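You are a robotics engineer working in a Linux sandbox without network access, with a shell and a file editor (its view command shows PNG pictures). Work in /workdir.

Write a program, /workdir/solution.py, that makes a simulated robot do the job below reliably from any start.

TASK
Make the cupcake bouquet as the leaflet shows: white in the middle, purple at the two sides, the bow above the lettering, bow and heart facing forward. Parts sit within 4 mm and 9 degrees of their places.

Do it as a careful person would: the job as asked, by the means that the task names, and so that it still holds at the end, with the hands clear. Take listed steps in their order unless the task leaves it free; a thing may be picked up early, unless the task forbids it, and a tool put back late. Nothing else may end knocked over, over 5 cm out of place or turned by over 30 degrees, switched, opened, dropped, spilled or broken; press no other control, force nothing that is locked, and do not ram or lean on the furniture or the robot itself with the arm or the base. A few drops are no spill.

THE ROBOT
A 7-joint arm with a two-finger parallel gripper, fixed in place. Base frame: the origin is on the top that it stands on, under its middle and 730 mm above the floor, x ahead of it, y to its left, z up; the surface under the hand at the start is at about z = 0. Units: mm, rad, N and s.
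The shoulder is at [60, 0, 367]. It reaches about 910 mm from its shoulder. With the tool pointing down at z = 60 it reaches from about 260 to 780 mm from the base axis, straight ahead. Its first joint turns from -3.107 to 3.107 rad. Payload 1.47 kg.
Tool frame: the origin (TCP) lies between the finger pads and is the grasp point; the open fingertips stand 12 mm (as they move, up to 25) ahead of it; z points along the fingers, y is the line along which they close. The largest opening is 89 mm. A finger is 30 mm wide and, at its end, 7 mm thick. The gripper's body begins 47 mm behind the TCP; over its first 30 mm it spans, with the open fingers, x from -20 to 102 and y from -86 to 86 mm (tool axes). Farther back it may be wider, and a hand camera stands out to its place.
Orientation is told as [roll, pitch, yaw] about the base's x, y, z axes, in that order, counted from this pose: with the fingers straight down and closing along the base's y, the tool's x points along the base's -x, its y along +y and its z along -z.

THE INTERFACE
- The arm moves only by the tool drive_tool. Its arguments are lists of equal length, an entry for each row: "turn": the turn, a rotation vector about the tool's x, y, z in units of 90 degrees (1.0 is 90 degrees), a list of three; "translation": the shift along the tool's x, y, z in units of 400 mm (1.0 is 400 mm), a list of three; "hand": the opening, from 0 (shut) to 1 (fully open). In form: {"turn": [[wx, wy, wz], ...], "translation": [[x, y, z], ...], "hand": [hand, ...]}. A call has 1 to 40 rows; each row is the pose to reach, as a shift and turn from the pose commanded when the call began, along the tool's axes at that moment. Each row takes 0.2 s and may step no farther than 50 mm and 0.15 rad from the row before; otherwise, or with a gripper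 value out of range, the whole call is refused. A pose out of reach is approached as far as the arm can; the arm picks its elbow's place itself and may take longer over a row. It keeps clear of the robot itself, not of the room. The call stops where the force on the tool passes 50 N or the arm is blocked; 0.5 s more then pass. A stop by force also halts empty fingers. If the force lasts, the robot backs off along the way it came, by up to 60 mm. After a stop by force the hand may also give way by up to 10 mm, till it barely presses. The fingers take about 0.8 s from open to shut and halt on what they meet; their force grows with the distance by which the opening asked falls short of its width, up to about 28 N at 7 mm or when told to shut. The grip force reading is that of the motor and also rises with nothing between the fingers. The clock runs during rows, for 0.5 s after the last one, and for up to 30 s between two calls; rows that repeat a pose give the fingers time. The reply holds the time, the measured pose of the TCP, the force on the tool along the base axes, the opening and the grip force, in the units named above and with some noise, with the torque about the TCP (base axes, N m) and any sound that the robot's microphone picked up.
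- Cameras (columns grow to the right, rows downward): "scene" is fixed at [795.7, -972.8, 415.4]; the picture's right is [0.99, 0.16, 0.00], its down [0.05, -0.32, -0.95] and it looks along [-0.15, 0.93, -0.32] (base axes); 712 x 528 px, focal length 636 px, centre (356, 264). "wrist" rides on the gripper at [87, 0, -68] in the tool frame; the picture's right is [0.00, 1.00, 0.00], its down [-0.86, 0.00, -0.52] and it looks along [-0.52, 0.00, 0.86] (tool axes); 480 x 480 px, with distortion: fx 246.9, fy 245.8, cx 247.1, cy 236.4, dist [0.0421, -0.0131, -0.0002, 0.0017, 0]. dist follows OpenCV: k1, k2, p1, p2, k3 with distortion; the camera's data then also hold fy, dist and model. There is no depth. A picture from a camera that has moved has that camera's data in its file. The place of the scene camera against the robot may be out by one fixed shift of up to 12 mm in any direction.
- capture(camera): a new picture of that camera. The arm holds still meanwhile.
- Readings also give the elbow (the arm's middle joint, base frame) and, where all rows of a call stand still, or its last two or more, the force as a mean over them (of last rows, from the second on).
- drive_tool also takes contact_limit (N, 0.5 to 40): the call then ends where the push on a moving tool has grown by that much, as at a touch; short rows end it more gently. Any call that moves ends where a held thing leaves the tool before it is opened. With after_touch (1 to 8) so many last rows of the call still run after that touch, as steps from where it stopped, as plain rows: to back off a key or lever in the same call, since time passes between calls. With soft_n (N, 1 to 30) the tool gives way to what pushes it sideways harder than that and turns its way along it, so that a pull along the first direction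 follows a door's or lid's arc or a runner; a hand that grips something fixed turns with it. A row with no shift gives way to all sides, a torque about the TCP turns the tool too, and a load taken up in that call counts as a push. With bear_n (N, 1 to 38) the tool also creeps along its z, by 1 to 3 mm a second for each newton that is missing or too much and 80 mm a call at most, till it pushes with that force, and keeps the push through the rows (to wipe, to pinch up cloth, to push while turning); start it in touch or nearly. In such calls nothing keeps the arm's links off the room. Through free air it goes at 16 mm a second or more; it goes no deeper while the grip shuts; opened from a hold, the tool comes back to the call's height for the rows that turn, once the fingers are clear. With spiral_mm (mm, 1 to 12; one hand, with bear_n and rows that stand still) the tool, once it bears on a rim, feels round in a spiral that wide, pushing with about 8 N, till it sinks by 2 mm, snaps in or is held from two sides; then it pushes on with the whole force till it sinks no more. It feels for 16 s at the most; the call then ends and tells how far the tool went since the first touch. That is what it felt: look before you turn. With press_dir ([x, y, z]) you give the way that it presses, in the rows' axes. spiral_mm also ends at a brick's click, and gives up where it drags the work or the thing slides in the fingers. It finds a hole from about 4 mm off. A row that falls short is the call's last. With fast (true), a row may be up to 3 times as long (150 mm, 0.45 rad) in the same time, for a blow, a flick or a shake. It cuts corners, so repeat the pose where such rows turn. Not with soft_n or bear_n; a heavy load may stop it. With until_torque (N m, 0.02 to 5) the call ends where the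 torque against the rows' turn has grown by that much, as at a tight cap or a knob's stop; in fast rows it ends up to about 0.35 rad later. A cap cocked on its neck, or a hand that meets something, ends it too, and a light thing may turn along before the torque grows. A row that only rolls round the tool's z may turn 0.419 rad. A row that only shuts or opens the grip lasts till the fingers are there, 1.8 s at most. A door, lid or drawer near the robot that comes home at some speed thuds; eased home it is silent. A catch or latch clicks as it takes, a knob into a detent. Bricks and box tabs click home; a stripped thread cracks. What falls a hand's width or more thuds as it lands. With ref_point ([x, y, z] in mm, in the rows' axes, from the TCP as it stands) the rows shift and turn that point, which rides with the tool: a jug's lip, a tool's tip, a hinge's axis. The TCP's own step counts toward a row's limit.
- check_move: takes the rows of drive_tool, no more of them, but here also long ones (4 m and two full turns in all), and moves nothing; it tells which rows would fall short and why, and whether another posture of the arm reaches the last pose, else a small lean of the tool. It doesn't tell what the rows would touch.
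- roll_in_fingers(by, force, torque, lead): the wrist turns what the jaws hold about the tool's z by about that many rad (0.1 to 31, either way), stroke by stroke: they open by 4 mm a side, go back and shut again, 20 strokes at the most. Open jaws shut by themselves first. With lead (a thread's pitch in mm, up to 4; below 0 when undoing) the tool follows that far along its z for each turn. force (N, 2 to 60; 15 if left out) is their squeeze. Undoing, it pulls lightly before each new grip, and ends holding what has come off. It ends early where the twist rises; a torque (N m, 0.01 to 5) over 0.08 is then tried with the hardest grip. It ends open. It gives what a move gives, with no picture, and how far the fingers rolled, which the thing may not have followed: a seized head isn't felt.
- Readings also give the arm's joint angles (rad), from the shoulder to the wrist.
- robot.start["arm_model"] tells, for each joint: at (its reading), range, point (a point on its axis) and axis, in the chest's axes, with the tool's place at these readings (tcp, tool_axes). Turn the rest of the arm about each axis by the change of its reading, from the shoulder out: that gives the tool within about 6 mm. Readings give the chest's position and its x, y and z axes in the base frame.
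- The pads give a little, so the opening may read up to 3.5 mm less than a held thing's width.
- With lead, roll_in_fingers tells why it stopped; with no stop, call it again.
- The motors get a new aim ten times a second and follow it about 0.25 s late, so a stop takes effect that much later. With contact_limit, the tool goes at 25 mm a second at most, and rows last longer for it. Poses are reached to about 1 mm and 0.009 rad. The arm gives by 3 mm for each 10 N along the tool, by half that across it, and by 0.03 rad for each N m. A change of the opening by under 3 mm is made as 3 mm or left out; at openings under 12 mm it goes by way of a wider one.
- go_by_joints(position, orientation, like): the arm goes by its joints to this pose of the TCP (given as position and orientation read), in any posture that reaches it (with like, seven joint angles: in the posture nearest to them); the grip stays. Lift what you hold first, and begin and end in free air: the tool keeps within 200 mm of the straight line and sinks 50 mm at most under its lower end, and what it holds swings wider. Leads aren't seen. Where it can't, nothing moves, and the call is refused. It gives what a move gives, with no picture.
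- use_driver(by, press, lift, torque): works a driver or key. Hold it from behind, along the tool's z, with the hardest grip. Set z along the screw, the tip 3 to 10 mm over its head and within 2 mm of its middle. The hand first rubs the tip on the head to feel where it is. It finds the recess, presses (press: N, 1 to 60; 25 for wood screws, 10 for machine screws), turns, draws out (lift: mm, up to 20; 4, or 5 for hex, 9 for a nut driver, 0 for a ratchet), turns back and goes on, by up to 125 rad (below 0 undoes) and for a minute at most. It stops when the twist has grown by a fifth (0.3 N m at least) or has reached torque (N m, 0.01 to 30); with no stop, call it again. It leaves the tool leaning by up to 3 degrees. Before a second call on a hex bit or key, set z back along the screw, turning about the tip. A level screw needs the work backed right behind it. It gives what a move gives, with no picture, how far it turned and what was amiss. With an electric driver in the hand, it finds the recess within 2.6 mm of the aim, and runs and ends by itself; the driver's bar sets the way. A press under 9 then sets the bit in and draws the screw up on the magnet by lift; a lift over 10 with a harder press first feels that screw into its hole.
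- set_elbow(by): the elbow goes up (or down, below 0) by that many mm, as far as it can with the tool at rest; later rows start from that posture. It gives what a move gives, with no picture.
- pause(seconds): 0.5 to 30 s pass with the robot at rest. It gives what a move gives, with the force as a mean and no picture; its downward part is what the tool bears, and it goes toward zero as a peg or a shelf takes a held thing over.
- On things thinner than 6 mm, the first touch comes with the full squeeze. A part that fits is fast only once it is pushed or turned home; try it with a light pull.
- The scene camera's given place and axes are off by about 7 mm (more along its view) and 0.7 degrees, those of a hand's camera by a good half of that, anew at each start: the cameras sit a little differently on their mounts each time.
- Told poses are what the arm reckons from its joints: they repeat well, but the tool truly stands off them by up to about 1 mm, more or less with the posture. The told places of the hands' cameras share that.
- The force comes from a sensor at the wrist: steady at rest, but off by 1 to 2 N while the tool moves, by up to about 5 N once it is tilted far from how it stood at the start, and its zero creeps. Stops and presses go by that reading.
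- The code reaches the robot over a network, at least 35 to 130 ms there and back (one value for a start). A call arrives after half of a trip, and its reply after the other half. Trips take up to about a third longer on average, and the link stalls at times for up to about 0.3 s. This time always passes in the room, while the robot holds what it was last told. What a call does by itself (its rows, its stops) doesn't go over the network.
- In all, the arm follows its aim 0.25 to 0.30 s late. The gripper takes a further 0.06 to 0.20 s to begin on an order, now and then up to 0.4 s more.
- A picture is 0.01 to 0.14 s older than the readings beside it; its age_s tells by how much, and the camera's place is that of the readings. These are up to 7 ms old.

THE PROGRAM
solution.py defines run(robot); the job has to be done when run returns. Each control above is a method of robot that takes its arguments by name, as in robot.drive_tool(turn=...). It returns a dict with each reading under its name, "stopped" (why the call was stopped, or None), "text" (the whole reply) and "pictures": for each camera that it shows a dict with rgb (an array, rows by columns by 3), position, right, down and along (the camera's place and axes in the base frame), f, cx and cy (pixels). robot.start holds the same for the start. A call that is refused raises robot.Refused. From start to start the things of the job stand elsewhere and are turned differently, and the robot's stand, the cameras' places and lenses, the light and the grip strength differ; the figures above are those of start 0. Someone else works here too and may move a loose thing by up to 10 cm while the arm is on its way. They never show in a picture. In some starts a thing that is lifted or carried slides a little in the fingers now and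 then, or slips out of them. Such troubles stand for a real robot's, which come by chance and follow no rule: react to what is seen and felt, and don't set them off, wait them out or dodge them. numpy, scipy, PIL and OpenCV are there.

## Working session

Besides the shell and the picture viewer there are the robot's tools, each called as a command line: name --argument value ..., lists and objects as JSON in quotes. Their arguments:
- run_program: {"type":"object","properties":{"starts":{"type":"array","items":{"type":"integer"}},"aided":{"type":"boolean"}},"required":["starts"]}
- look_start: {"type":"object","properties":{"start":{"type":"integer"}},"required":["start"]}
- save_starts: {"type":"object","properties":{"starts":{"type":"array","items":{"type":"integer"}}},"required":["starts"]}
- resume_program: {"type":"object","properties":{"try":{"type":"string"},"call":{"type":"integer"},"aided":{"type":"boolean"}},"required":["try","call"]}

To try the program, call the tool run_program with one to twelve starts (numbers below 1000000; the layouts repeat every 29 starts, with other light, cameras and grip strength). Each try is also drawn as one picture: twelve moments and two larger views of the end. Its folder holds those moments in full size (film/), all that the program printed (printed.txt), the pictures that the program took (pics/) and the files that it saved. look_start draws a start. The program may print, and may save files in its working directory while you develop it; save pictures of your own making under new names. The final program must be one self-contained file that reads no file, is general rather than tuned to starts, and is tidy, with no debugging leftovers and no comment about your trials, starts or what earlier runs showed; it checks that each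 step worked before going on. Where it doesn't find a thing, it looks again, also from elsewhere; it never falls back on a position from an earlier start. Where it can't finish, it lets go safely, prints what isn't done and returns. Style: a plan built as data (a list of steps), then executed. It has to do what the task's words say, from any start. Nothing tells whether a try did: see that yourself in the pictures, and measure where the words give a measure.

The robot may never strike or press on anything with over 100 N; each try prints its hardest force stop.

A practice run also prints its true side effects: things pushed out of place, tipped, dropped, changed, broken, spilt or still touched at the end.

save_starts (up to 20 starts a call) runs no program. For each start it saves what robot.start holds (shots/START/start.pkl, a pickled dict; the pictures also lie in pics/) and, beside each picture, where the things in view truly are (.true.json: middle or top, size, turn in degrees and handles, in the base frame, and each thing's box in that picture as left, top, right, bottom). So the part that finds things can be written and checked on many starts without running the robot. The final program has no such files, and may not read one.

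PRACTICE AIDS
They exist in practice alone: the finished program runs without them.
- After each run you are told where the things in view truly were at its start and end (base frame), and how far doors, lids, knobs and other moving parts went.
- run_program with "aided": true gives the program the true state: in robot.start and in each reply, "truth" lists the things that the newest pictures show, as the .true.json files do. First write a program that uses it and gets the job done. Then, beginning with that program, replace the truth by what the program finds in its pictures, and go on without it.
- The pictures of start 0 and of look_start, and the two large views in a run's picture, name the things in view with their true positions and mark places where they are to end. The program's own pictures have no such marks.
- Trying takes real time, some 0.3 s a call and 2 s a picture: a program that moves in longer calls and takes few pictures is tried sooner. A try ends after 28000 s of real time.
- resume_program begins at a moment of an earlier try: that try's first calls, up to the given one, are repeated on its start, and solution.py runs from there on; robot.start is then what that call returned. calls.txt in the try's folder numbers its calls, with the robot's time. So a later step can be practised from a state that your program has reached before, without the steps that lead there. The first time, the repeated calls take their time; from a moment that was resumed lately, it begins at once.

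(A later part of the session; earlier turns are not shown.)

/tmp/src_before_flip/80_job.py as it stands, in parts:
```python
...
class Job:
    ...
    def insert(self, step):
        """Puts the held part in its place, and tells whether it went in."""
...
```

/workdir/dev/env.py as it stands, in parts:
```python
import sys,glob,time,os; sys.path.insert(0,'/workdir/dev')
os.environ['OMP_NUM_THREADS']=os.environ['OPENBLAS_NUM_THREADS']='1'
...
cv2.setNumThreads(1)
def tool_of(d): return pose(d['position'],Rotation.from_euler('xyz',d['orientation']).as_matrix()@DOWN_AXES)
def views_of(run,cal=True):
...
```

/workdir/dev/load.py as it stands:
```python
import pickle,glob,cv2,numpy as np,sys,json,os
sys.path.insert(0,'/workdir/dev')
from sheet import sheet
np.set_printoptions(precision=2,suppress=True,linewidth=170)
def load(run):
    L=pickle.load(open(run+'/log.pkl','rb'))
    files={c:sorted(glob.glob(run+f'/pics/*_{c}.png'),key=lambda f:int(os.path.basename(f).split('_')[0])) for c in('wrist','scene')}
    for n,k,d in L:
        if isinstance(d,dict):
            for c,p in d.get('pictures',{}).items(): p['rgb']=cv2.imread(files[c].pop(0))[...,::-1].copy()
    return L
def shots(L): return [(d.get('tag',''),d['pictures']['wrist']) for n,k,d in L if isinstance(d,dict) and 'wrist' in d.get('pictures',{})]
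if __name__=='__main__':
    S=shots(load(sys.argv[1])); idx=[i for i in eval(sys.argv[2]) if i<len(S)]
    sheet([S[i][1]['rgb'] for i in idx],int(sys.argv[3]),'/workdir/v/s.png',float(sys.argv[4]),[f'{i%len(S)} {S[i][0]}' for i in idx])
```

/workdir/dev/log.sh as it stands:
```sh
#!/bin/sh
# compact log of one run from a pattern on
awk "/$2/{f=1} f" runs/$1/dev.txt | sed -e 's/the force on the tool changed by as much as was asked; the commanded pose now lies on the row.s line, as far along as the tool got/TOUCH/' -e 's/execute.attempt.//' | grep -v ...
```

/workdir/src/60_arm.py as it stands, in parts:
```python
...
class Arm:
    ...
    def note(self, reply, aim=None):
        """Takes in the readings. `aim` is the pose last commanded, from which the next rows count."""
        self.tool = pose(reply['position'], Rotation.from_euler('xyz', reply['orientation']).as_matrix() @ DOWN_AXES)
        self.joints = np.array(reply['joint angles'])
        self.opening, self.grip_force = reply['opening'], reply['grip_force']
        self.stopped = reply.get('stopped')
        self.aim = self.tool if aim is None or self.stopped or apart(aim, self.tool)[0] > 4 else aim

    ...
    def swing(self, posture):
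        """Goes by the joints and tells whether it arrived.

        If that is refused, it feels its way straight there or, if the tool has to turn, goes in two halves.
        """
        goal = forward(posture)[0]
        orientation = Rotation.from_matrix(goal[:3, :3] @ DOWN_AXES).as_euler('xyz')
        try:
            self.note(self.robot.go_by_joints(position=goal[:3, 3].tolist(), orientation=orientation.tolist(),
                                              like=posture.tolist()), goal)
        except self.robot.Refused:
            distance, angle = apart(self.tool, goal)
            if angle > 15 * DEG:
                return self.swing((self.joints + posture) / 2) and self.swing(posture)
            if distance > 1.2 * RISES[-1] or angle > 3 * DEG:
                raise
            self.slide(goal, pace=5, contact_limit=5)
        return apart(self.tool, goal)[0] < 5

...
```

run_program --starts '[120,122,127,130,126,138,136,121]'

```text
start 120: the program ran to its end; ended at 703 s after 484 calls; force stops 0; side effects: none; picture: runs/054_start120/film.png
truly, at the start (base frame, mm): bouquet pot middle [317.0, 241.0, 59.0], turned -79.0 degrees; green stem cup middle [158.0, 710.0, 27.0], turned 109.0 degrees; green stem cup middle [109.0, 639.0, 20.0], turned -135.0 degrees; green stem cup middle [196.0, 551.0, 29.0], turned -105.0 degrees; green stem cup middle [90.0, 546.0, 27.0], turned -34.0 degrees; green stem cup middle [160.0, 274.0, 19.0], turned 88.0 degrees; green stem cup middle [321.0, 385.0, 19.0], turned 178.0 degrees; green stem cup middle [349.0, 466.0, 19.0], turned -129.0 degrees; white rose cupcake middle [190.0, -7.0, 28.0], turned -177.0 degrees; purple rose cupcake middle [267.0, -73.0, 28.0], turned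 -130.0 degrees; pink rose cupcake middle [66.0, 247.0, 24.0], turned 154.0 degrees; pink rose cupcake middle [251.0, -165.0, 28.0], turned -91.0 degrees; purple rose cupcake middle [261.0, 67.0, 28.0], turned 11.0 degrees; pink rose cupcake middle [264.0, -3.0, 28.0], turned 105.0 degrees; pink bow pick middle [214.0, 619.0, 55.0], turned -105.0 degrees; red heart pick middle [233.0, 691.0, 76.0], turned -105.0 degrees
truly, at the end (base frame, mm): bouquet pot middle [317.0, 241.0, 59.0], turned -79.0 degrees; green stem cup middle [258.0, 263.0, 99.0], turned -17.0 degrees; green stem cup middle [321.0, 241.0, 117.0], turned -151.0 degrees; green stem cup middle [371.0, 285.0, 99.0], turned -48.0 degrees; green stem cup middle [270.0, 198.0, 99.0], turned -78.0 degrees; green stem cup middle [308.0, 306.0, 99.0], turned 19.0 degrees; green stem cup middle [333.0, 176.0, 99.0], turned 149.0 degrees; green stem cup middle [383.0, 219.0, 99.0], turned -135.0 degrees; white rose cupcake middle [321.0, 241.0, 145.0], turned -94.0 degrees; purple rose cupcake middle [305.0, 320.0, 124.0], turned -33.0 degrees; pink rose cupcake middle [381.0, 293.0, 124.0], turned 136.0 degrees; pink rose cupcake middle [396.0, 215.0, 124.0], turned -8.0 degrees; purple rose cupcake middle [335.0, 163.0, 124.0], turned 9.0 degrees; pink rose cupcake middle [259.0, 189.0, 124.0], turned 143.0 degrees; pink rose cupcake middle [244.0, 268.0, 124.0], turned 180.0 degrees; pink bow pick middle [225.0, 223.0, 112.0], turned -79.0 degrees

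start 122: the program ran to its end; ended at 657 s after 532 calls; force stops 0; side effects: none; picture: runs/054_start122/film.png
truly, at the start (base frame, mm): bouquet pot middle [463.0, -109.0, 59.0], turned -120.0 degrees; green stem cup middle [576.0, 279.0, 19.0], turned 52.0 degrees; green stem cup middle [406.0, 211.0, 19.0], turned -82.0 degrees; green stem cup middle [694.0, 162.0, 27.0], turned -31.0 degrees; green stem cup middle [604.0, 104.0, 29.0], turned -136.0 degrees; green stem cup middle [555.0, 55.0, 29.0], turned -136.0 degrees; green stem cup middle [606.0, 2.0, 29.0], turned -136.0 degrees; green stem cup middle [699.0, 16.0, 16.0], turned -149.0 degrees; white rose cupcake middle [165.0, -195.0, 28.0], turned 131.0 degrees; purple rose cupcake middle [306.0, -371.0, 24.0], turned -61.0 degrees; pink rose cupcake middle [217.0, -149.0, 28.0], turned -135.0 degrees; pink rose cupcake middle [59.0, -287.0, 28.0], turned -88.0 degrees; purple rose cupcake middle [295.0, -225.0, 28.0], turned 87.0 degrees; pink rose cupcake middle [112.0, -241.0, 28.0], turned 6.0 degrees; pink rose cupcake middle [213.0, -251.0, 28.0], turned 53.0 degrees; pink bow pick middle [756.0, 149.0, 55.0], turned -136.0 degrees
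truly, at the end (base frame, mm): bouquet pot middle [463.0, -109.0, 59.0], turned -120.0 degrees; green stem cup middle [499.0, -168.0, 99.0], turned 5.0 degrees; green stem cup middle [433.0, -53.0, 99.0], turned -103.0 degrees; green stem cup middle [400.0, -110.0, 99.0], turned 46.0 degrees; green stem cup middle [433.0, -168.0, 99.0], turned 126.0 degrees; green stem cup middle [500.0, -53.0, 99.0], turned -158.0 degrees; green stem cup middle [533.0, -111.0, 99.0], turned 147.0 degrees; green stem cup middle [466.0, -111.0, 117.0], turned -42.0 degrees; white rose cupcake middle [466.0, -111.0, 145.0], turned 164.0 degrees; purple rose cupcake middle [426.0, -180.0, 124.0], turned -39.0 degrees; pink rose cupcake middle [386.0, -110.0, 124.0], turned 148.0 degrees; pink rose cupcake middle [546.0, -112.0, 124.0], turned -49.0 degrees; purple rose cupcake middle [507.0, -42.0, 124.0], turned 120.0 degrees; pink rose cupcake middle [427.0, -41.0, 124.0], turned 111.0 degrees; pink rose cupcake middle [506.0, -180.0, 124.0], turned 127.0 degrees; pink bow pick middle [756.0, 149.0, 55.0], turned -136.0 degrees
Stopped because the arm was stopped on its way. Not done: bow (front).

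start 127: the program ran to its end; ended at 706 s after 475 calls; force stops 0; side effects: none; picture: runs/054_start127/film.png
truly, at the start (base frame, mm): bouquet pot middle [442.0, -74.0, 59.0], turned -135.0 degrees; green stem cup middle [726.0, 307.0, 15.0], turned 149.0 degrees; green stem cup middle [475.0, 322.0, 19.0], turned 139.0 degrees; green stem cup middle [721.0, 113.0, 29.0], turned -133.0 degrees; green stem cup middle [396.0, 229.0, 19.0], turned -72.0 degrees; green stem cup middle [265.0, 89.0, 19.0], turned -51.0 degrees; green stem cup middle [638.0, -21.0, 20.0], turned 138.0 degrees; green stem cup middle [645.0, 111.0, 24.0], turned 20.0 degrees; white rose cupcake middle [175.0, -172.0, 28.0], turned 148.0 degrees; purple rose cupcake middle [230.0, -316.0, 26.0], turned -115.0 degrees; pink rose cupcake middle [211.0, -112.0, 28.0], turned -118.0 degrees; pink rose cupcake middle [101.0, -291.0, 28.0], turned -71.0 degrees; purple rose cupcake middle [292.0, -127.0, 28.0], turned -23.0 degrees; pink rose cupcake middle [138.0, -232.0, 28.0], turned 23.0 degrees; pink rose cupcake middle [417.0, -243.0, 24.0], turned -7.0 degrees; pink bow pick middle [769.0, 164.0, 55.0], turned -133.0 degrees
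truly, at the end (base frame, mm): bouquet pot middle [442.0, -75.0, 59.0], turned -135.0 degrees; green stem cup middle [381.0, -60.0, 99.0], turned -109.0 degrees; green stem cup middle [398.0, -124.0, 99.0], turned 89.0 degrees; green stem cup middle [462.0, -141.0, 99.0], turned -146.0 degrees; green stem cup middle [509.0, -94.0, 99.0], turned -50.0 degrees; green stem cup middle [427.0, -13.0, 99.0], turned -87.0 degrees; green stem cup middle [491.0, -30.0, 99.0], turned -88.0 degrees; green stem cup middle [445.0, -77.0, 117.0], turned -110.0 degrees; white rose cupcake middle [446.0, -76.0, 145.0], turned -134.0 degrees; purple rose cupcake middle [500.0, -20.0, 124.0], turned -43.0 degrees; pink rose cupcake middle [368.0, -56.0, 124.0], turned 21.0 degrees; pink rose cupcake middle [465.0, -154.0, 124.0], turned 41.0 degrees; purple rose cupcake middle [389.0, -134.0, 124.0], turned -6.0 degrees; pink rose cupcake middle [423.0, 0.0, 124.0], turned 68.0 degrees; pink rose cupcake middle [522.0, -98.0, 124.0], turned 0.0 degrees; pink bow pick middle [375.0, -9.0, 112.0], turned -135.0 degrees

start 130: the program ran to its end; ended at 628 s after 456 calls; force stops 0; side effects: none; picture: runs/054_start130/film.png
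truly, at the start (base frame, mm): bouquet pot middle [405.0, -31.0, 59.0], turned -135.0 degrees; green stem cup middle [595.0, 361.0, 19.0], turned 149.0 degrees; green stem cup middle [678.0, 137.0, 29.0], turned -112.0 degrees; green stem cup middle [747.0, 110.0, 29.0], turned -112.0 degrees; green stem cup middle [652.0, 73.0, 29.0], turned -112.0 degrees; green stem cup middle [626.0, 8.0, 29.0], turned -112.0 degrees; green stem cup middle [662.0, -53.0, 15.0], turned -1.0 degrees; green stem cup middle [721.0, 45.0, 29.0], turned -112.0 degrees; white rose cupcake middle [209.0, -167.0, 28.0], turned 131.0 degrees; purple rose cupcake middle [273.0, -365.0, 24.0], turned 43.0 degrees; pink rose cupcake middle [261.0, -120.0, 28.0], turned -135.0 degrees; pink rose cupcake middle [104.0, -259.0, 28.0], turned -88.0 degrees; purple rose cupcake middle [493.0, -139.0, 24.0], turned -149.0 degrees; pink rose cupcake middle [156.0, -213.0, 28.0], turned 6.0 degrees; pink rose cupcake middle [287.0, -203.0, 28.0], turned 145.0 degrees; pink bow pick middle [773.0, 175.0, 55.0], turned -112.0 degrees
truly, at the end (base frame, mm): bouquet pot middle [405.0, -31.0, 59.0], turned -135.0 degrees; green stem cup middle [425.0, -97.0, 99.0], turned 86.0 degrees; green stem cup middle [389.0, 31.0, 99.0], turned -101.0 degrees; green stem cup middle [407.0, -34.0, 117.0], turned -142.0 degrees; green stem cup middle [471.0, -50.0, 99.0], turned -96.0 degrees; green stem cup middle [360.0, -81.0, 99.0], turned -38.0 degrees; green stem cup middle [343.0, -17.0, 99.0], turned 60.0 degrees; green stem cup middle [453.0, 14.0, 99.0], turned -81.0 degrees; white rose cupcake middle [408.0, -34.0, 145.0], turned 147.0 degrees; purple rose cupcake middle [352.0, -91.0, 124.0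], turned 136.0 degrees; pink rose cupcake middle [330.0, -14.0, 124.0], turned -60.0 degrees; pink rose cupcake middle [428.0, -110.0, 124.0], turned 15.0 degrees; purple rose cupcake middle [463.0, 24.0, 124.0], turned -96.0 degrees; pink rose cupcake middle [385.0, 44.0, 124.0], turned 89.0 degrees; pink rose cupcake middle [484.0, -53.0, 124.0], turned 115.0 degrees; pink bow pick middle [338.0, 34.0, 112.0], turned -134.0 degrees

start 126: the program ran to its end; ended at 614 s after 435 calls; force stops 0; side effects: none; picture: runs/054_start126/film.png
truly, at the start (base frame, mm): bouquet pot middle [466.0, -189.0, 59.0], turned 176.0 degrees; green stem cup middle [701.0, -86.0, 19.0], turned 19.0 degrees; green stem cup middle [740.0, -181.0, 29.0], turned -180.0 degrees; green stem cup middle [740.0, -255.0, 29.0], turned -180.0 degrees; green stem cup middle [670.0, -181.0, 29.0], turned -180.0 degrees; green stem cup middle [600.0, -181.0, 29.0], turned -180.0 degrees; green stem cup middle [600.0, -255.0, 29.0], turned -180.0 degrees; green stem cup middle [559.0, -353.0, 19.0], turned 117.0 degrees; white rose cupcake middle [194.0, -248.0, 28.0], turned 63.0 degrees; purple rose cupcake middle [98.0, -283.0, 28.0], turned 110.0 degrees; pink rose cupcake middle [376.0, -43.0, 24.0], turned 7.0 degrees; pink rose cupcake middle [69.0, -185.0, 28.0], turned -156.0 degrees; purple rose cupcake middle [222.0, -346.0, 28.0], turned -109.0 degrees; pink rose cupcake middle [131.0, -217.0, 28.0], turned -62.0 degrees; pink rose cupcake middle [160.0, -314.0, 28.0], turned -15.0 degrees; pink bow pick middle [810.0, -255.0, 55.0], turned -180.0 degrees
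truly, at the end (base frame, mm): bouquet pot middle [466.0, -190.0, 59.0], turned 176.0 degrees; green stem cup middle [532.0, -197.0, 99.0], turned 29.0 degrees; green stem cup middle [437.0, -133.0, 99.0], turned 51.0 degrees; green stem cup middle [466.0, -193.0, 117.0], turned 117.0 degrees; green stem cup middle [503.0, -138.0, 99.0], turned 144.0 degrees; green stem cup middle [429.0, -248.0, 99.0], turned 134.0 degrees; green stem cup middle [400.0, -188.0, 99.0], turned -150.0 degrees; green stem cup middle [495.0, -252.0, 99.0], turned 146.0 degrees; white rose cupcake middle [466.0, -194.0, 145.0], turned 79.0 degrees; purple rose cupcake middle [386.0, -187.0, 124.0], turned 73.0 degrees; pink rose cupcake middle [422.0, -259.0, 124.0], turned -22.0 degrees; pink rose cupcake middle [431.0, -120.0, 124.0], turned -50.0 degrees; purple rose cupcake middle [546.0, -198.0, 124.0], turned -90.0 degrees; pink rose cupcake middle [511.0, -126.0, 124.0], turned -34.0 degrees; pink rose cupcake middle [500.0, -265.0, 124.0], turned 85.0 degrees; pink bow pick middle [472.0, -96.0, 112.0], turned 176.0 degrees

start 138: the program ran to its end; ended at 655 s after 472 calls; force stops 0; side effects: none; picture: runs/054_start138/film.png
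truly, at the start (base frame, mm): bouquet pot middle [299.0, 33.0, 59.0], turned 49.0 degrees; green stem cup middle [530.0, 322.0, 19.0], turned 125.0 degrees; green stem cup middle [446.0, 275.0, 19.0], turned -161.0 degrees; green stem cup middle [598.0, 166.0, 29.0], turned -135.0 degrees; green stem cup middle [496.0, 169.0, 29.0], turned -135.0 degrees; green stem cup middle [446.0, 119.0, 29.0], turned -135.0 degrees; green stem cup middle [568.0, -128.0, 19.0], turned -24.0 degrees; green stem cup middle [548.0, 117.0, 29.0], turned -135.0 degrees; white rose cupcake middle [150.0, -155.0, 28.0], turned 137.0 degrees; purple rose cupcake middle [271.0, -399.0, 24.0], turned -48.0 degrees; pink rose cupcake middle [198.0, -104.0, 28.0], turned -129.0 degrees; pink rose cupcake middle [54.0, -256.0, 28.0], turned -82.0 degrees; purple rose cupcake middle [394.0, -193.0, 24.0], turned 149.0 degrees; pink rose cupcake middle [102.0, -206.0, 28.0], turned 12.0 degrees; pink rose cupcake middle [296.0, -297.0, 24.0], turned 53.0 degrees; pink bow pick middle [647.0, 216.0, 55.0], turned -135.0 degrees
truly, at the end (base frame, mm): bouquet pot middle [299.0, 33.0, 59.0], turned 49.0 degrees; green stem cup middle [253.0, -15.0, 99.0], turned 129.0 degrees; green stem cup middle [297.0, 36.0, 117.0], turned -180.0 degrees; green stem cup middle [319.0, -27.0, 99.0], turned -151.0 degrees; green stem cup middle [232.0, 48.0, 99.0], turned -74.0 degrees; green stem cup middle [275.0, 98.0, 99.0], turned 178.0 degrees; green stem cup middle [340.0, 85.0, 99.0], turned 4.0 degrees; green stem cup middle [362.0, 23.0, 99.0], turned -71.0 degrees; white rose cupcake middle [298.0, 37.0, 145.0], turned -162.0 degrees; purple rose cupcake middle [349.0, 96.0, 124.0], turned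 5.0 degrees; pink rose cupcake middle [376.0, 20.0, 124.0], turned -35.0 degrees; pink rose cupcake middle [218.0, 50.0, 124.0], turned 122.0 degrees; purple rose cupcake middle [244.0, -25.0, 124.0], turned 116.0 degrees; pink rose cupcake middle [323.0, -40.0, 124.0], turned 104.0 degrees; pink rose cupcake middle [270.0, 110.0, 124.0], turned 150.0 degrees; pink bow pick middle [370.0, -29.0, 112.0], turned 49.0 degrees

start 136: the program ran to its end; ended at 608 s after 442 calls; force stops 0; side effects: none; picture: runs/054_start136/film.png
truly, at the start (base frame, mm): bouquet pot middle [397.0, -415.0, 59.0], turned 174.0 degrees; green stem cup middle [706.0, -145.0, 19.0], turned 74.0 degrees; green stem cup middle [690.0, -281.0, 29.0], turned -180.0 degrees; green stem cup middle [690.0, -355.0, 29.0], turned -180.0 degrees; green stem cup middle [620.0, -281.0, 29.0], turned -180.0 degrees; green stem cup middle [550.0, -281.0, 29.0], turned -180.0 degrees; green stem cup middle [565.0, -448.0, 19.0], turned 165.0 degrees; green stem cup middle [590.0, -545.0, 19.0], turned 88.0 degrees; white rose cupcake middle [125.0, -267.0, 28.0], turned 98.0 degrees; purple rose cupcake middle [124.0, -494.0, 24.0], turned -72.0 degrees; pink rose cupcake middle [194.0, -257.0, 28.0], turned -168.0 degrees; pink rose cupcake middle [-50.0, -343.0, 27.0], turned 100.0 degrees; purple rose cupcake middle [204.0, -330.0, 28.0], turned -74.0 degrees; pink rose cupcake middle [55.0, -277.0, 28.0], turned -27.0 degrees; pink rose cupcake middle [221.0, -517.0, 24.0], turned 120.0 degrees; pink bow pick middle [760.0, -355.0, 55.0], turned -180.0 degrees
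truly, at the end (base frame, mm): bouquet pot middle [397.0, -415.0, 59.0], turned 174.0 degrees; green stem cup middle [423.0, -479.0, 99.0], turned 48.0 degrees; green stem cup middle [436.0, -365.0, 99.0], turned -144.0 degrees; green stem cup middle [370.0, -358.0, 99.0], turned -5.0 degrees; green stem cup middle [462.0, -426.0, 99.0], turned -136.0 degrees; green stem cup middle [330.0, -411.0, 99.0], turned 148.0 degrees; green stem cup middle [357.0, -472.0, 99.0], turned 157.0 degrees; green stem cup middle [397.0, -418.0, 117.0], turned 50.0 degrees; white rose cupcake middle [398.0, -418.0, 145.0], turned 130.0 degrees; purple rose cupcake middle [317.0, -411.0, 124.0], turned -46.0 degrees; pink rose cupcake middle [443.0, -354.0, 124.0], turned -173.0 degrees; pink rose cupcake middle [350.0, -483.0, 124.0], turned 162.0 degrees; purple rose cupcake middle [476.0, -427.0, 124.0], turned 86.0 degrees; pink rose cupcake middle [365.0, -345.0, 124.0], turned 70.0 degrees; pink rose cupcake middle [428.0, -492.0, 124.0], turned -3.0 degrees; pink bow pick middle [407.0, -322.0, 112.0], turned 174.0 degrees

start 121: the program ran to its end; ended at 594 s after 431 calls; force stops 0; side effects: none; picture: runs/054_start121/film.png
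truly, at the start (base frame, mm): bouquet pot middle [356.0, -272.0, 59.0], turned -176.0 degrees; green stem cup middle [710.0, -181.0, 29.0], turned -180.0 degrees; green stem cup middle [640.0, -181.0, 29.0], turned -180.0 degrees; green stem cup middle [531.0, -426.0, 19.0], turned -64.0 degrees; green stem cup middle [570.0, -181.0, 29.0], turned -180.0 degrees; green stem cup middle [475.0, -62.0, 19.0], turned -159.0 degrees; green stem cup middle [473.0, -238.0, 20.0], turned -105.0 degrees; green stem cup middle [570.0, -255.0, 29.0], turned -180.0 degrees; white rose cupcake middle [101.0, -250.0, 28.0], turned 115.0 degrees; purple rose cupcake middle [69.0, -347.0, 28.0], turned 162.0 degrees; pink rose cupcake middle [344.0, -114.0, 24.0], turned 72.0 degrees; pink rose cupcake middle [-26.0, -309.0, 28.0], turned -104.0 degrees; purple rose cupcake middle [196.0, -288.0, 28.0], turned -57.0 degrees; pink rose cupcake middle [38.0, -280.0, 28.0], turned -10.0 degrees; pink rose cupcake middle [132.0, -317.0, 28.0], turned 37.0 degrees; pink bow pick middle [710.0, -255.0, 55.0], turned -180.0 degrees
truly, at the end (base frame, mm): bouquet pot middle [356.0, -272.0, 59.0], turned -176.0 degrees; green stem cup middle [356.0, -275.0, 117.0], turned 93.0 degrees; green stem cup middle [393.0, -330.0, 99.0], turned -161.0 degrees; green stem cup middle [326.0, -335.0, 99.0], turned -59.0 degrees; green stem cup middle [385.0, -216.0, 99.0], turned 161.0 degrees; green stem cup middle [319.0, -220.0, 99.0], turned -138.0 degrees; green stem cup middle [290.0, -279.0, 99.0], turned -129.0 degrees; green stem cup middle [422.0, -271.0, 99.0], turned 150.0 degrees; white rose cupcake middle [357.0, -275.0, 145.0], turned -171.0 degrees; purple rose cupcake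 middle [276.0, -280.0, 124.0], turned -159.0 degrees; pink rose cupcake middle [311.0, -209.0, 124.0], turned 10.0 degrees; pink rose cupcake middle [319.0, -347.0, 124.0], turned 8.0 degrees; purple rose cupcake middle [436.0, -270.0, 124.0], turned -4.0 degrees; pink rose cupcake middle [391.0, -203.0, 124.0], turned 89.0 degrees; pink rose cupcake middle [400.0, -342.0, 124.0], turned 119.0 degrees; pink bow pick middle [349.0, -178.0, 112.0], turned -176.0 degrees
```

```bash
cd /workdir && dev/log.sh 054_start122 "check_seat .heart" 40 200; python3 - <<'E'
import sys; sys.path.insert(0,'/workdir/dev')
from env import *
L=pickle.load(open('runs/054_start122/log.pkl','rb'))
for i in range(len(L)-32,len(L)):
    nm,k,d=L[i]
    if nm=='go_by_joints':
        print(i,np.round(k['position']),np.round(k['like'],2))
        if isinstance(d,dict): print('   ',d['position'],np.round(d['joint angles'],2),d['force'],d['stopped'],d['text'][:150].replace('\n','|'))
        else: print('    ',d)
L=pickle.load(open('runs/053_start94/log.pkl','rb'))
for i in range(328,334):
    nm,k,d=L[i]
    if nm!='capture': print(i,nm,d['position'],np.round(d['joint angles'],2),d['force'],d['stopped'],d['text'][:200].replace('\n','|'))
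E
```

```text
c423 p135 check_seat [heart@back [V]] -> None (0.0s)
   grip cost 12.3 w 14 open 30 lean -45 [-0.26  0.74  0.45  1.79  1.25  0.25 -1.96]
c428 p136 sight [<bow [755.7 149.8  86. ] t0.0> [V]] -> 0.91 (0.1s)
c431 p137 sight [<bow [756.  149.8  86. ] t0.0> [V V]] -> 0.87 (0.2s)
   held 0.00 14.1 27.9 [0. 0. 0.] [-0.  0.  0.] 
443 REFUSED insert/hover_over/go_to_work/go/travel/<genexpr>/swing it found no way there; nothing moved [347. -40. 259.] [-2.7   0.43  1.53  2.91 -2.05 -0.61 -0.36]
446 REFUSED insert/hover_over/go_to_work/go/travel/<genexpr>/swing it found no way there; nothing moved [320. -36. 199.] [-2.39  0.6   0.91  2.99 -2.01 -0.45 -0.83]
   held 0.00 14.1 27.4 [0. 0. 0.] [-0. -0. -0.] 
449 REFUSED insert/hover_over/go_to_work/go/travel/<genexpr>/swing it found no way there; nothing moved [320. -36. 199.] [-2.39  0.6   0.91  2.99 -2.01 -0.45 -0.83]
   held 0.00 14.1 28.0 [0. 0. 0.] [-0. -0.  0.] 
452 REFUSED insert/hover_over/go_to_work/go/travel/<genexpr>/swing it found no way there; nothing moved [320. -36. 199.] [-2.39  0.6   0.91  2.99 -2.01 -0.45 -0.83]
   held 0.00 14.1 28.1 [0. 0. 0.] [ 0.  0. -0.] 
455 REFUSED insert/hover_over/go_to_work/go/travel/<genexpr>/swing it found no way there; nothing moved [320. -36. 199.] [-2.39  0.6   0.91  2.99 -2.01 -0.45 -0.83]
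   held 0.00 14.1 27.8 [0. 0. 0.] [ 0.  0. -0.] 
c457 p142 insert [bow@front] RAISED Trouble('the arm was stopped on its way')
c457 p142 attempt [bow@front] RAISED Trouble('the arm was stopped on its way')
458 REFUSED insert/hover_over/go_to_work/go/travel/<genexpr>/swing it found no way there; nothing moved [320. -36. 199.] [-2.39  0.6   0.91  2.99 -2.01 -0.45 -0.83]
   held 0.00 14.1 28.1 [0. 0. 0.] [-0. -0.  0.] 
461 REFUSED insert/hover_over/go_to_work/go/travel/<genexpr>/swing it found no way there; nothing moved [320. -36. 199.] [-2.39  0.6   0.91  2.99 -2.01 -0.45 -0.83]
   held 0.00 14.1 28.1 [0. 0. 0.] [ 0.  0. -0.] 
464 REFUSED insert/hover_over/go_to_work/go/travel/<genexpr>/swing it found no way there; nothing moved [320. -36. 199.] [-2.39  0.6   0.91  2.99 -2.01 -0.45 -0.83]
   held 0.00 14.1 27.8 [0. 0. 0.] [ 0.  0. -0.] 
467 REFUSED insert/hover_over/go_to_work/go/travel/<genexpr>/swing it found no way there; nothing moved [320. -36. 199.] [-2.39  0.6   0.91  2.99 -2.01 -0.45 -0.83]
   held 0.00 14.1 27.7 [0. 0. 0.] [-0. -0.  0.] 
c469 p146 insert [bow@front] RAISED Trouble('the arm was stopped on its way')
c469 p146 attempt [bow@front] RAISED Trouble('the arm was stopped on its way')
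470 REFUSED insert/hover_over/go_to_work/go/travel/<genexpr>/swing it found no way there; nothing moved [320. -36. 199.] [-2.39  0.6   0.91  2.99 -2.01 -0.45 -0.83]
   held 0.00 14.1 28.0 [0. 0. 0.] [-0. -0.  0.] 
473 REFUSED insert/hover_over/go_to_work/go/travel/<genexpr>/swing it found no way there; nothing moved [320. -36. 199.] [-2.39  0.6   0.91  2.99 -2.01 -0.45 -0.83]
   held 0.00 14.1 27.4 [0. 0. 0.] [-0. -0.  0.] 
476 REFUSED insert/hover_over/go_to_work/go/travel/<genexpr>/swing it found no way there; nothing moved [320. -36. 199.] [-2.39  0.6   0.91  2.99 -2.01 -0.45 -0.83]
   held 0.00 14.1 28.2 [0. 0. 0.] [-0. -0.  0.] 
479 REFUSED insert/hover_over/go_to_work/go/travel/<genexpr>/swing it found no way there; nothing moved [320. -36. 199.] [-2.39  0.6   0.91  2.99 -2.01 -0.45 -0.83]
   held 0.00 14.1 28.4 [0. 0. 0.] [-0. -0.  0.] 
c481 p150 insert [bow@front] RAISED Trouble('the arm was stopped on its way')
c481 p150 attempt [bow@front] RAISED Trouble('the arm was stopped on its way')
482 REFUSED insert/hover_over/go_to_work/go/travel/<genexpr>/swing it found no way there; nothing moved [320. -36. 199.] [-2.39  0.6   0.91  2.99 -2.01 -0.45 -0.83]
   held 0.00 14.1 28.1 [0. 0. 0.] [-0. -0.  0.] 
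485 REFUSED insert/hover_over/go_to_work/go/travel/<genexpr>/swing it found no way there; nothing moved [320. -36. 199.] [-2.39  0.6   0.91  2.99 -2.01 -0.45 -0.83]
   held 0.00 14.1 28.0 [0. 0. 0.] [-0. -0.  0.] 
503 [320. -36. 199.] [-2.39  0.6   0.91  2.99 -2.01 -0.45 -0.83]
     it found no way there; nothing moved
506 [320. -36. 199.] [-2.39  0.6   0.91  2.99 -2.01 -0.45 -0.83]
     it found no way there; nothing moved
509 [320. -36. 199.] [-2.39  0.6   0.91  2.99 -2.01 -0.45 -0.83]
     it found no way there; nothing moved
512 [320. -36. 199.] [-2.39  0.6   0.91  2.99 -2.01 -0.45 -0.83]
     it found no way there; nothing moved
515 [320. -36. 199.] [-2.39  0.6   0.91  2.99 -2.01 -0.45 -0.83]
     it found no way there; nothing moved
518 [368. -42. 317.] [-2.89  0.52  1.97  2.75 -2.24 -0.63  0.17]
    [369.0, -41.9, 316.8] [-2.86  0.53  1.96  2.74 -2.27 -0.61  0.19] [1.6, 2.1, -2.4] None time_s: 630.1|position: [369.0, -41.9, 316.8]|orientation: [0.812, 0.598, -1.555]|force: [1.6, 2.1, -2.4]|moment: [-0.09, -0.08, -0.14]|opening: 14.1|
519 [463. -88. 375.] [-2.54  0.55  1.76  2.61 -1.82 -0.51 -0.07]
    [463.0, -88.1, 375.6] [-2.53  0.56  1.76  2.61 -1.84 -0.5  -0.06] [2.0, 2.5, -2.4] None time_s: 631.4|position: [463.0, -88.1, 375.6]|orientation: [1.017, 0.656, -1.591]|force: [2.0, 2.5, -2.4]|moment: [-0.11, -0.15, -0.24]|opening: 14.1|
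520 [ 542. -136.  399.] [-2.19  0.58  1.56  2.47 -1.39 -0.4  -0.31]
    [543.4, -136.0, 399.1] [-2.18  0.58  1.56  2.48 -1.37 -0.4  -0.34] [2.5, 1.8, -1.8] None time_s: 632.7|position: [543.4, -136.0, 399.1]|orientation: [1.061, 0.738, -1.718]|force: [2.5, 1.8, -1.8]|moment: [-0.09, -0.09, -0.18]|opening: 14.1
521 [ 611. -169.  379.] [-1.84  0.61  1.35  2.34 -0.97 -0.29 -0.56]
    [610.8, -168.3, 379.4] [-1.83  0.61  1.34  2.33 -0.99 -0.29 -0.54] [2.6, 1.7, -1.4] None time_s: 634.1|position: [610.8, -168.3, 379.4]|orientation: [0.932, 0.796, -1.916]|force: [2.6, 1.7, -1.4]|moment: [-0.12, 0.01, -0.19]|opening: 14.1|
522 [ 666. -170.  327.] [-1.49  0.64  1.15  2.2  -0.55 -0.18 -0.8 ]
    [666.5, -169.7, 326.9] [-1.47  0.64  1.09  2.16 -0.83 -0.17 -0.52] [2.3, 1.6, -1.0] None time_s: 635.4|position: [666.5, -169.7, 326.9]|orientation: [0.686, 0.799, -2.154]|force: [2.3, 1.6, -1.0]|moment: [-0.16, 0.09, -0.16]|opening: 14.1|
523 [ 705. -135.  263.] [-1.14  0.67  0.94  2.06 -0.12 -0.06 -1.04]
    [705.3, -134.8, 262.9] [-1.14  0.68  0.94  2.06 -0.15 -0.06 -1.01] [2.2, 2.0, -0.9] None time_s: 637.1|position: [705.3, -134.8, 262.9]|orientation: [0.432, 0.763, -2.322]|force: [2.2, 2.0, -0.9]|moment: [-0.22, 0.15, -0.17]|opening: 14.1|
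524 [729. -68. 207.] [-0.79  0.71  0.73  1.93  0.3   0.05 -1.28]
    [728.5, -68.2, 207.2] [-0.8   0.71  0.74  1.93  0.28  0.05 -1.25] [1.9, 2.0, -1.5] None time_s: 638.4|position: [728.5, -68.2, 207.2]|orientation: [0.227, 0.716, -2.408]|force: [1.9, 2.0, -1.5]|moment: [-0.19, 0.09, -0.12]|opening: 14.1|g
525 [742.  25. 172.] [-0.44  0.74  0.53  1.79  0.73  0.16 -1.52]
    [742.1, 24.6, 172.3] [-0.44  0.74  0.53  1.79  0.73  0.17 -1.52] [1.3, 1.5, -2.0] None time_s: 640.5|position: [742.1, 24.6, 172.3]|orientation: [0.082, 0.714, -2.416]|force: [1.3, 1.5, -2.0]|moment: [-0.11, 0.02, -0.05]|opening: 14.1|gr
526 [749. 143. 165.] [-0.09  0.77  0.32  1.65  1.15  0.28 -1.76]
    [749.2, 141.9, 165.1] [-0.11  0.77  0.35  1.66  1.14  0.26 -1.75] [1.0, 2.3, -2.0] None time_s: 641.7|position: [749.2, 141.9, 165.1]|orientation: [0.001, 0.786, -2.366]|force: [1.0, 2.3, -2.0]|moment: [-0.14, -0.01, -0.1]|opening: 14.1|g
531 [636. 207. 330.] [ 0.15  0.28  0.09  1.8   0.54  0.83 -0.86]
    [635.9, 207.2, 329.6] [ 0.14  0.28  0.1   1.8   0.54  0.83 -0.86] [0.6, 1.5, -1.7] None time_s: 655.0|position: [635.9, 207.2, 329.6]|orientation: [-0.236, 0.461, -2.435]|force: [0.6, 1.5, -1.7]|moment: [-0.11, 0.07, -0.01]|opening: 22.8|
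532 [471.  85. 440.] [ 0.41 -0.2  -0.19  1.93 -0.04  1.41  0.03]
    [471.7, 85.1, 439.9] [ 0.38 -0.21 -0.16  1.93 -0.03  1.4   0.03] [0.6, 0.0, -0.3] None time_s: 656.8|position: [471.7, 85.1, 439.9]|orientation: [-0.002, 0.007, -2.936]|force: [0.6, 0.0, -0.3]|moment: [-0.01, 0.13, 0.01]|opening: 22.8|gr
328 go_by_joints [157.8, -168.5, 106.4] [-1.59  0.04  0.38  2.79  0.22  0.83  0.16] [-0.9, -0.5, -0.3] None time_s: 472.8|position: [157.8, -168.5, 106.4]|orientation: [0.0, -0.527, 1.573]|force: [-0.9, -0.5, -0.3]|moment: [0.07, -0.11, -0.07]|opening: 64.0|grip_force: 0.0|joint angles: [-1.592, 0.035, 0.37
330 drive_tool [158.1, -155.6, 86.3] [-1.57  0.1   0.38  2.82  0.23  0.73  0.17] [-0.8, -0.7, 0.1] None time_s: 474.2|position: [158.1, -155.6, 86.3]|orientation: [-0.002, -0.527, 1.574]|force: [-0.8, -0.7, 0.1]|moment: [0.07, -0.11, -0.06]|opening: 64.0|grip_force: 0.0|joint angles: [-1.573, 0.101, 0.3
331 drive_tool [158.6, -154.3, 82.2] [-1.57  0.12  0.38  2.83  0.22  0.71  0.17] [-0.8, -0.7, -0.4] None time_s: 475.2|position: [158.6, -154.3, 82.2]|orientation: [-0.002, -0.527, 1.574]|force: [-0.8, -0.7, -0.4]|moment: [0.12, -0.11, -0.06]|opening: 64.0|grip_force: 0.1|joint angles: [-1.569, 0.119, 0.
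332 drive_tool [158.6, -154.4, 82.2] [-1.57  0.12  0.38  2.83  0.22  0.71  0.17] [-0.8, -0.6, -0.4] None time_s: 476.1|position: [158.6, -154.4, 82.2]|orientation: [-0.002, -0.525, 1.574]|force: [-0.8, -0.6, -0.4]|mean force: [-0.8, -0.59, -0.38]|moment: [0.1, -0.11, -0.05]|opening: 64.0|grip_force: 0.1|
333 drive_tool [158.1, -189.0, 143.2] [-1.58 -0.07  0.34  2.72  0.22  0.99  0.16] [-0.6, -0.6, -0.1] None time_s: 477.9|position: [158.1, -189.0, 143.2]|orientation: [-0.002, -0.522, 1.575]|force: [-0.6, -0.6, -0.1]|moment: [0.09, -0.07, -0.05]|opening: 64.0|grip_force: 0.1|joint angles: [-1.576, -0.066, 
```

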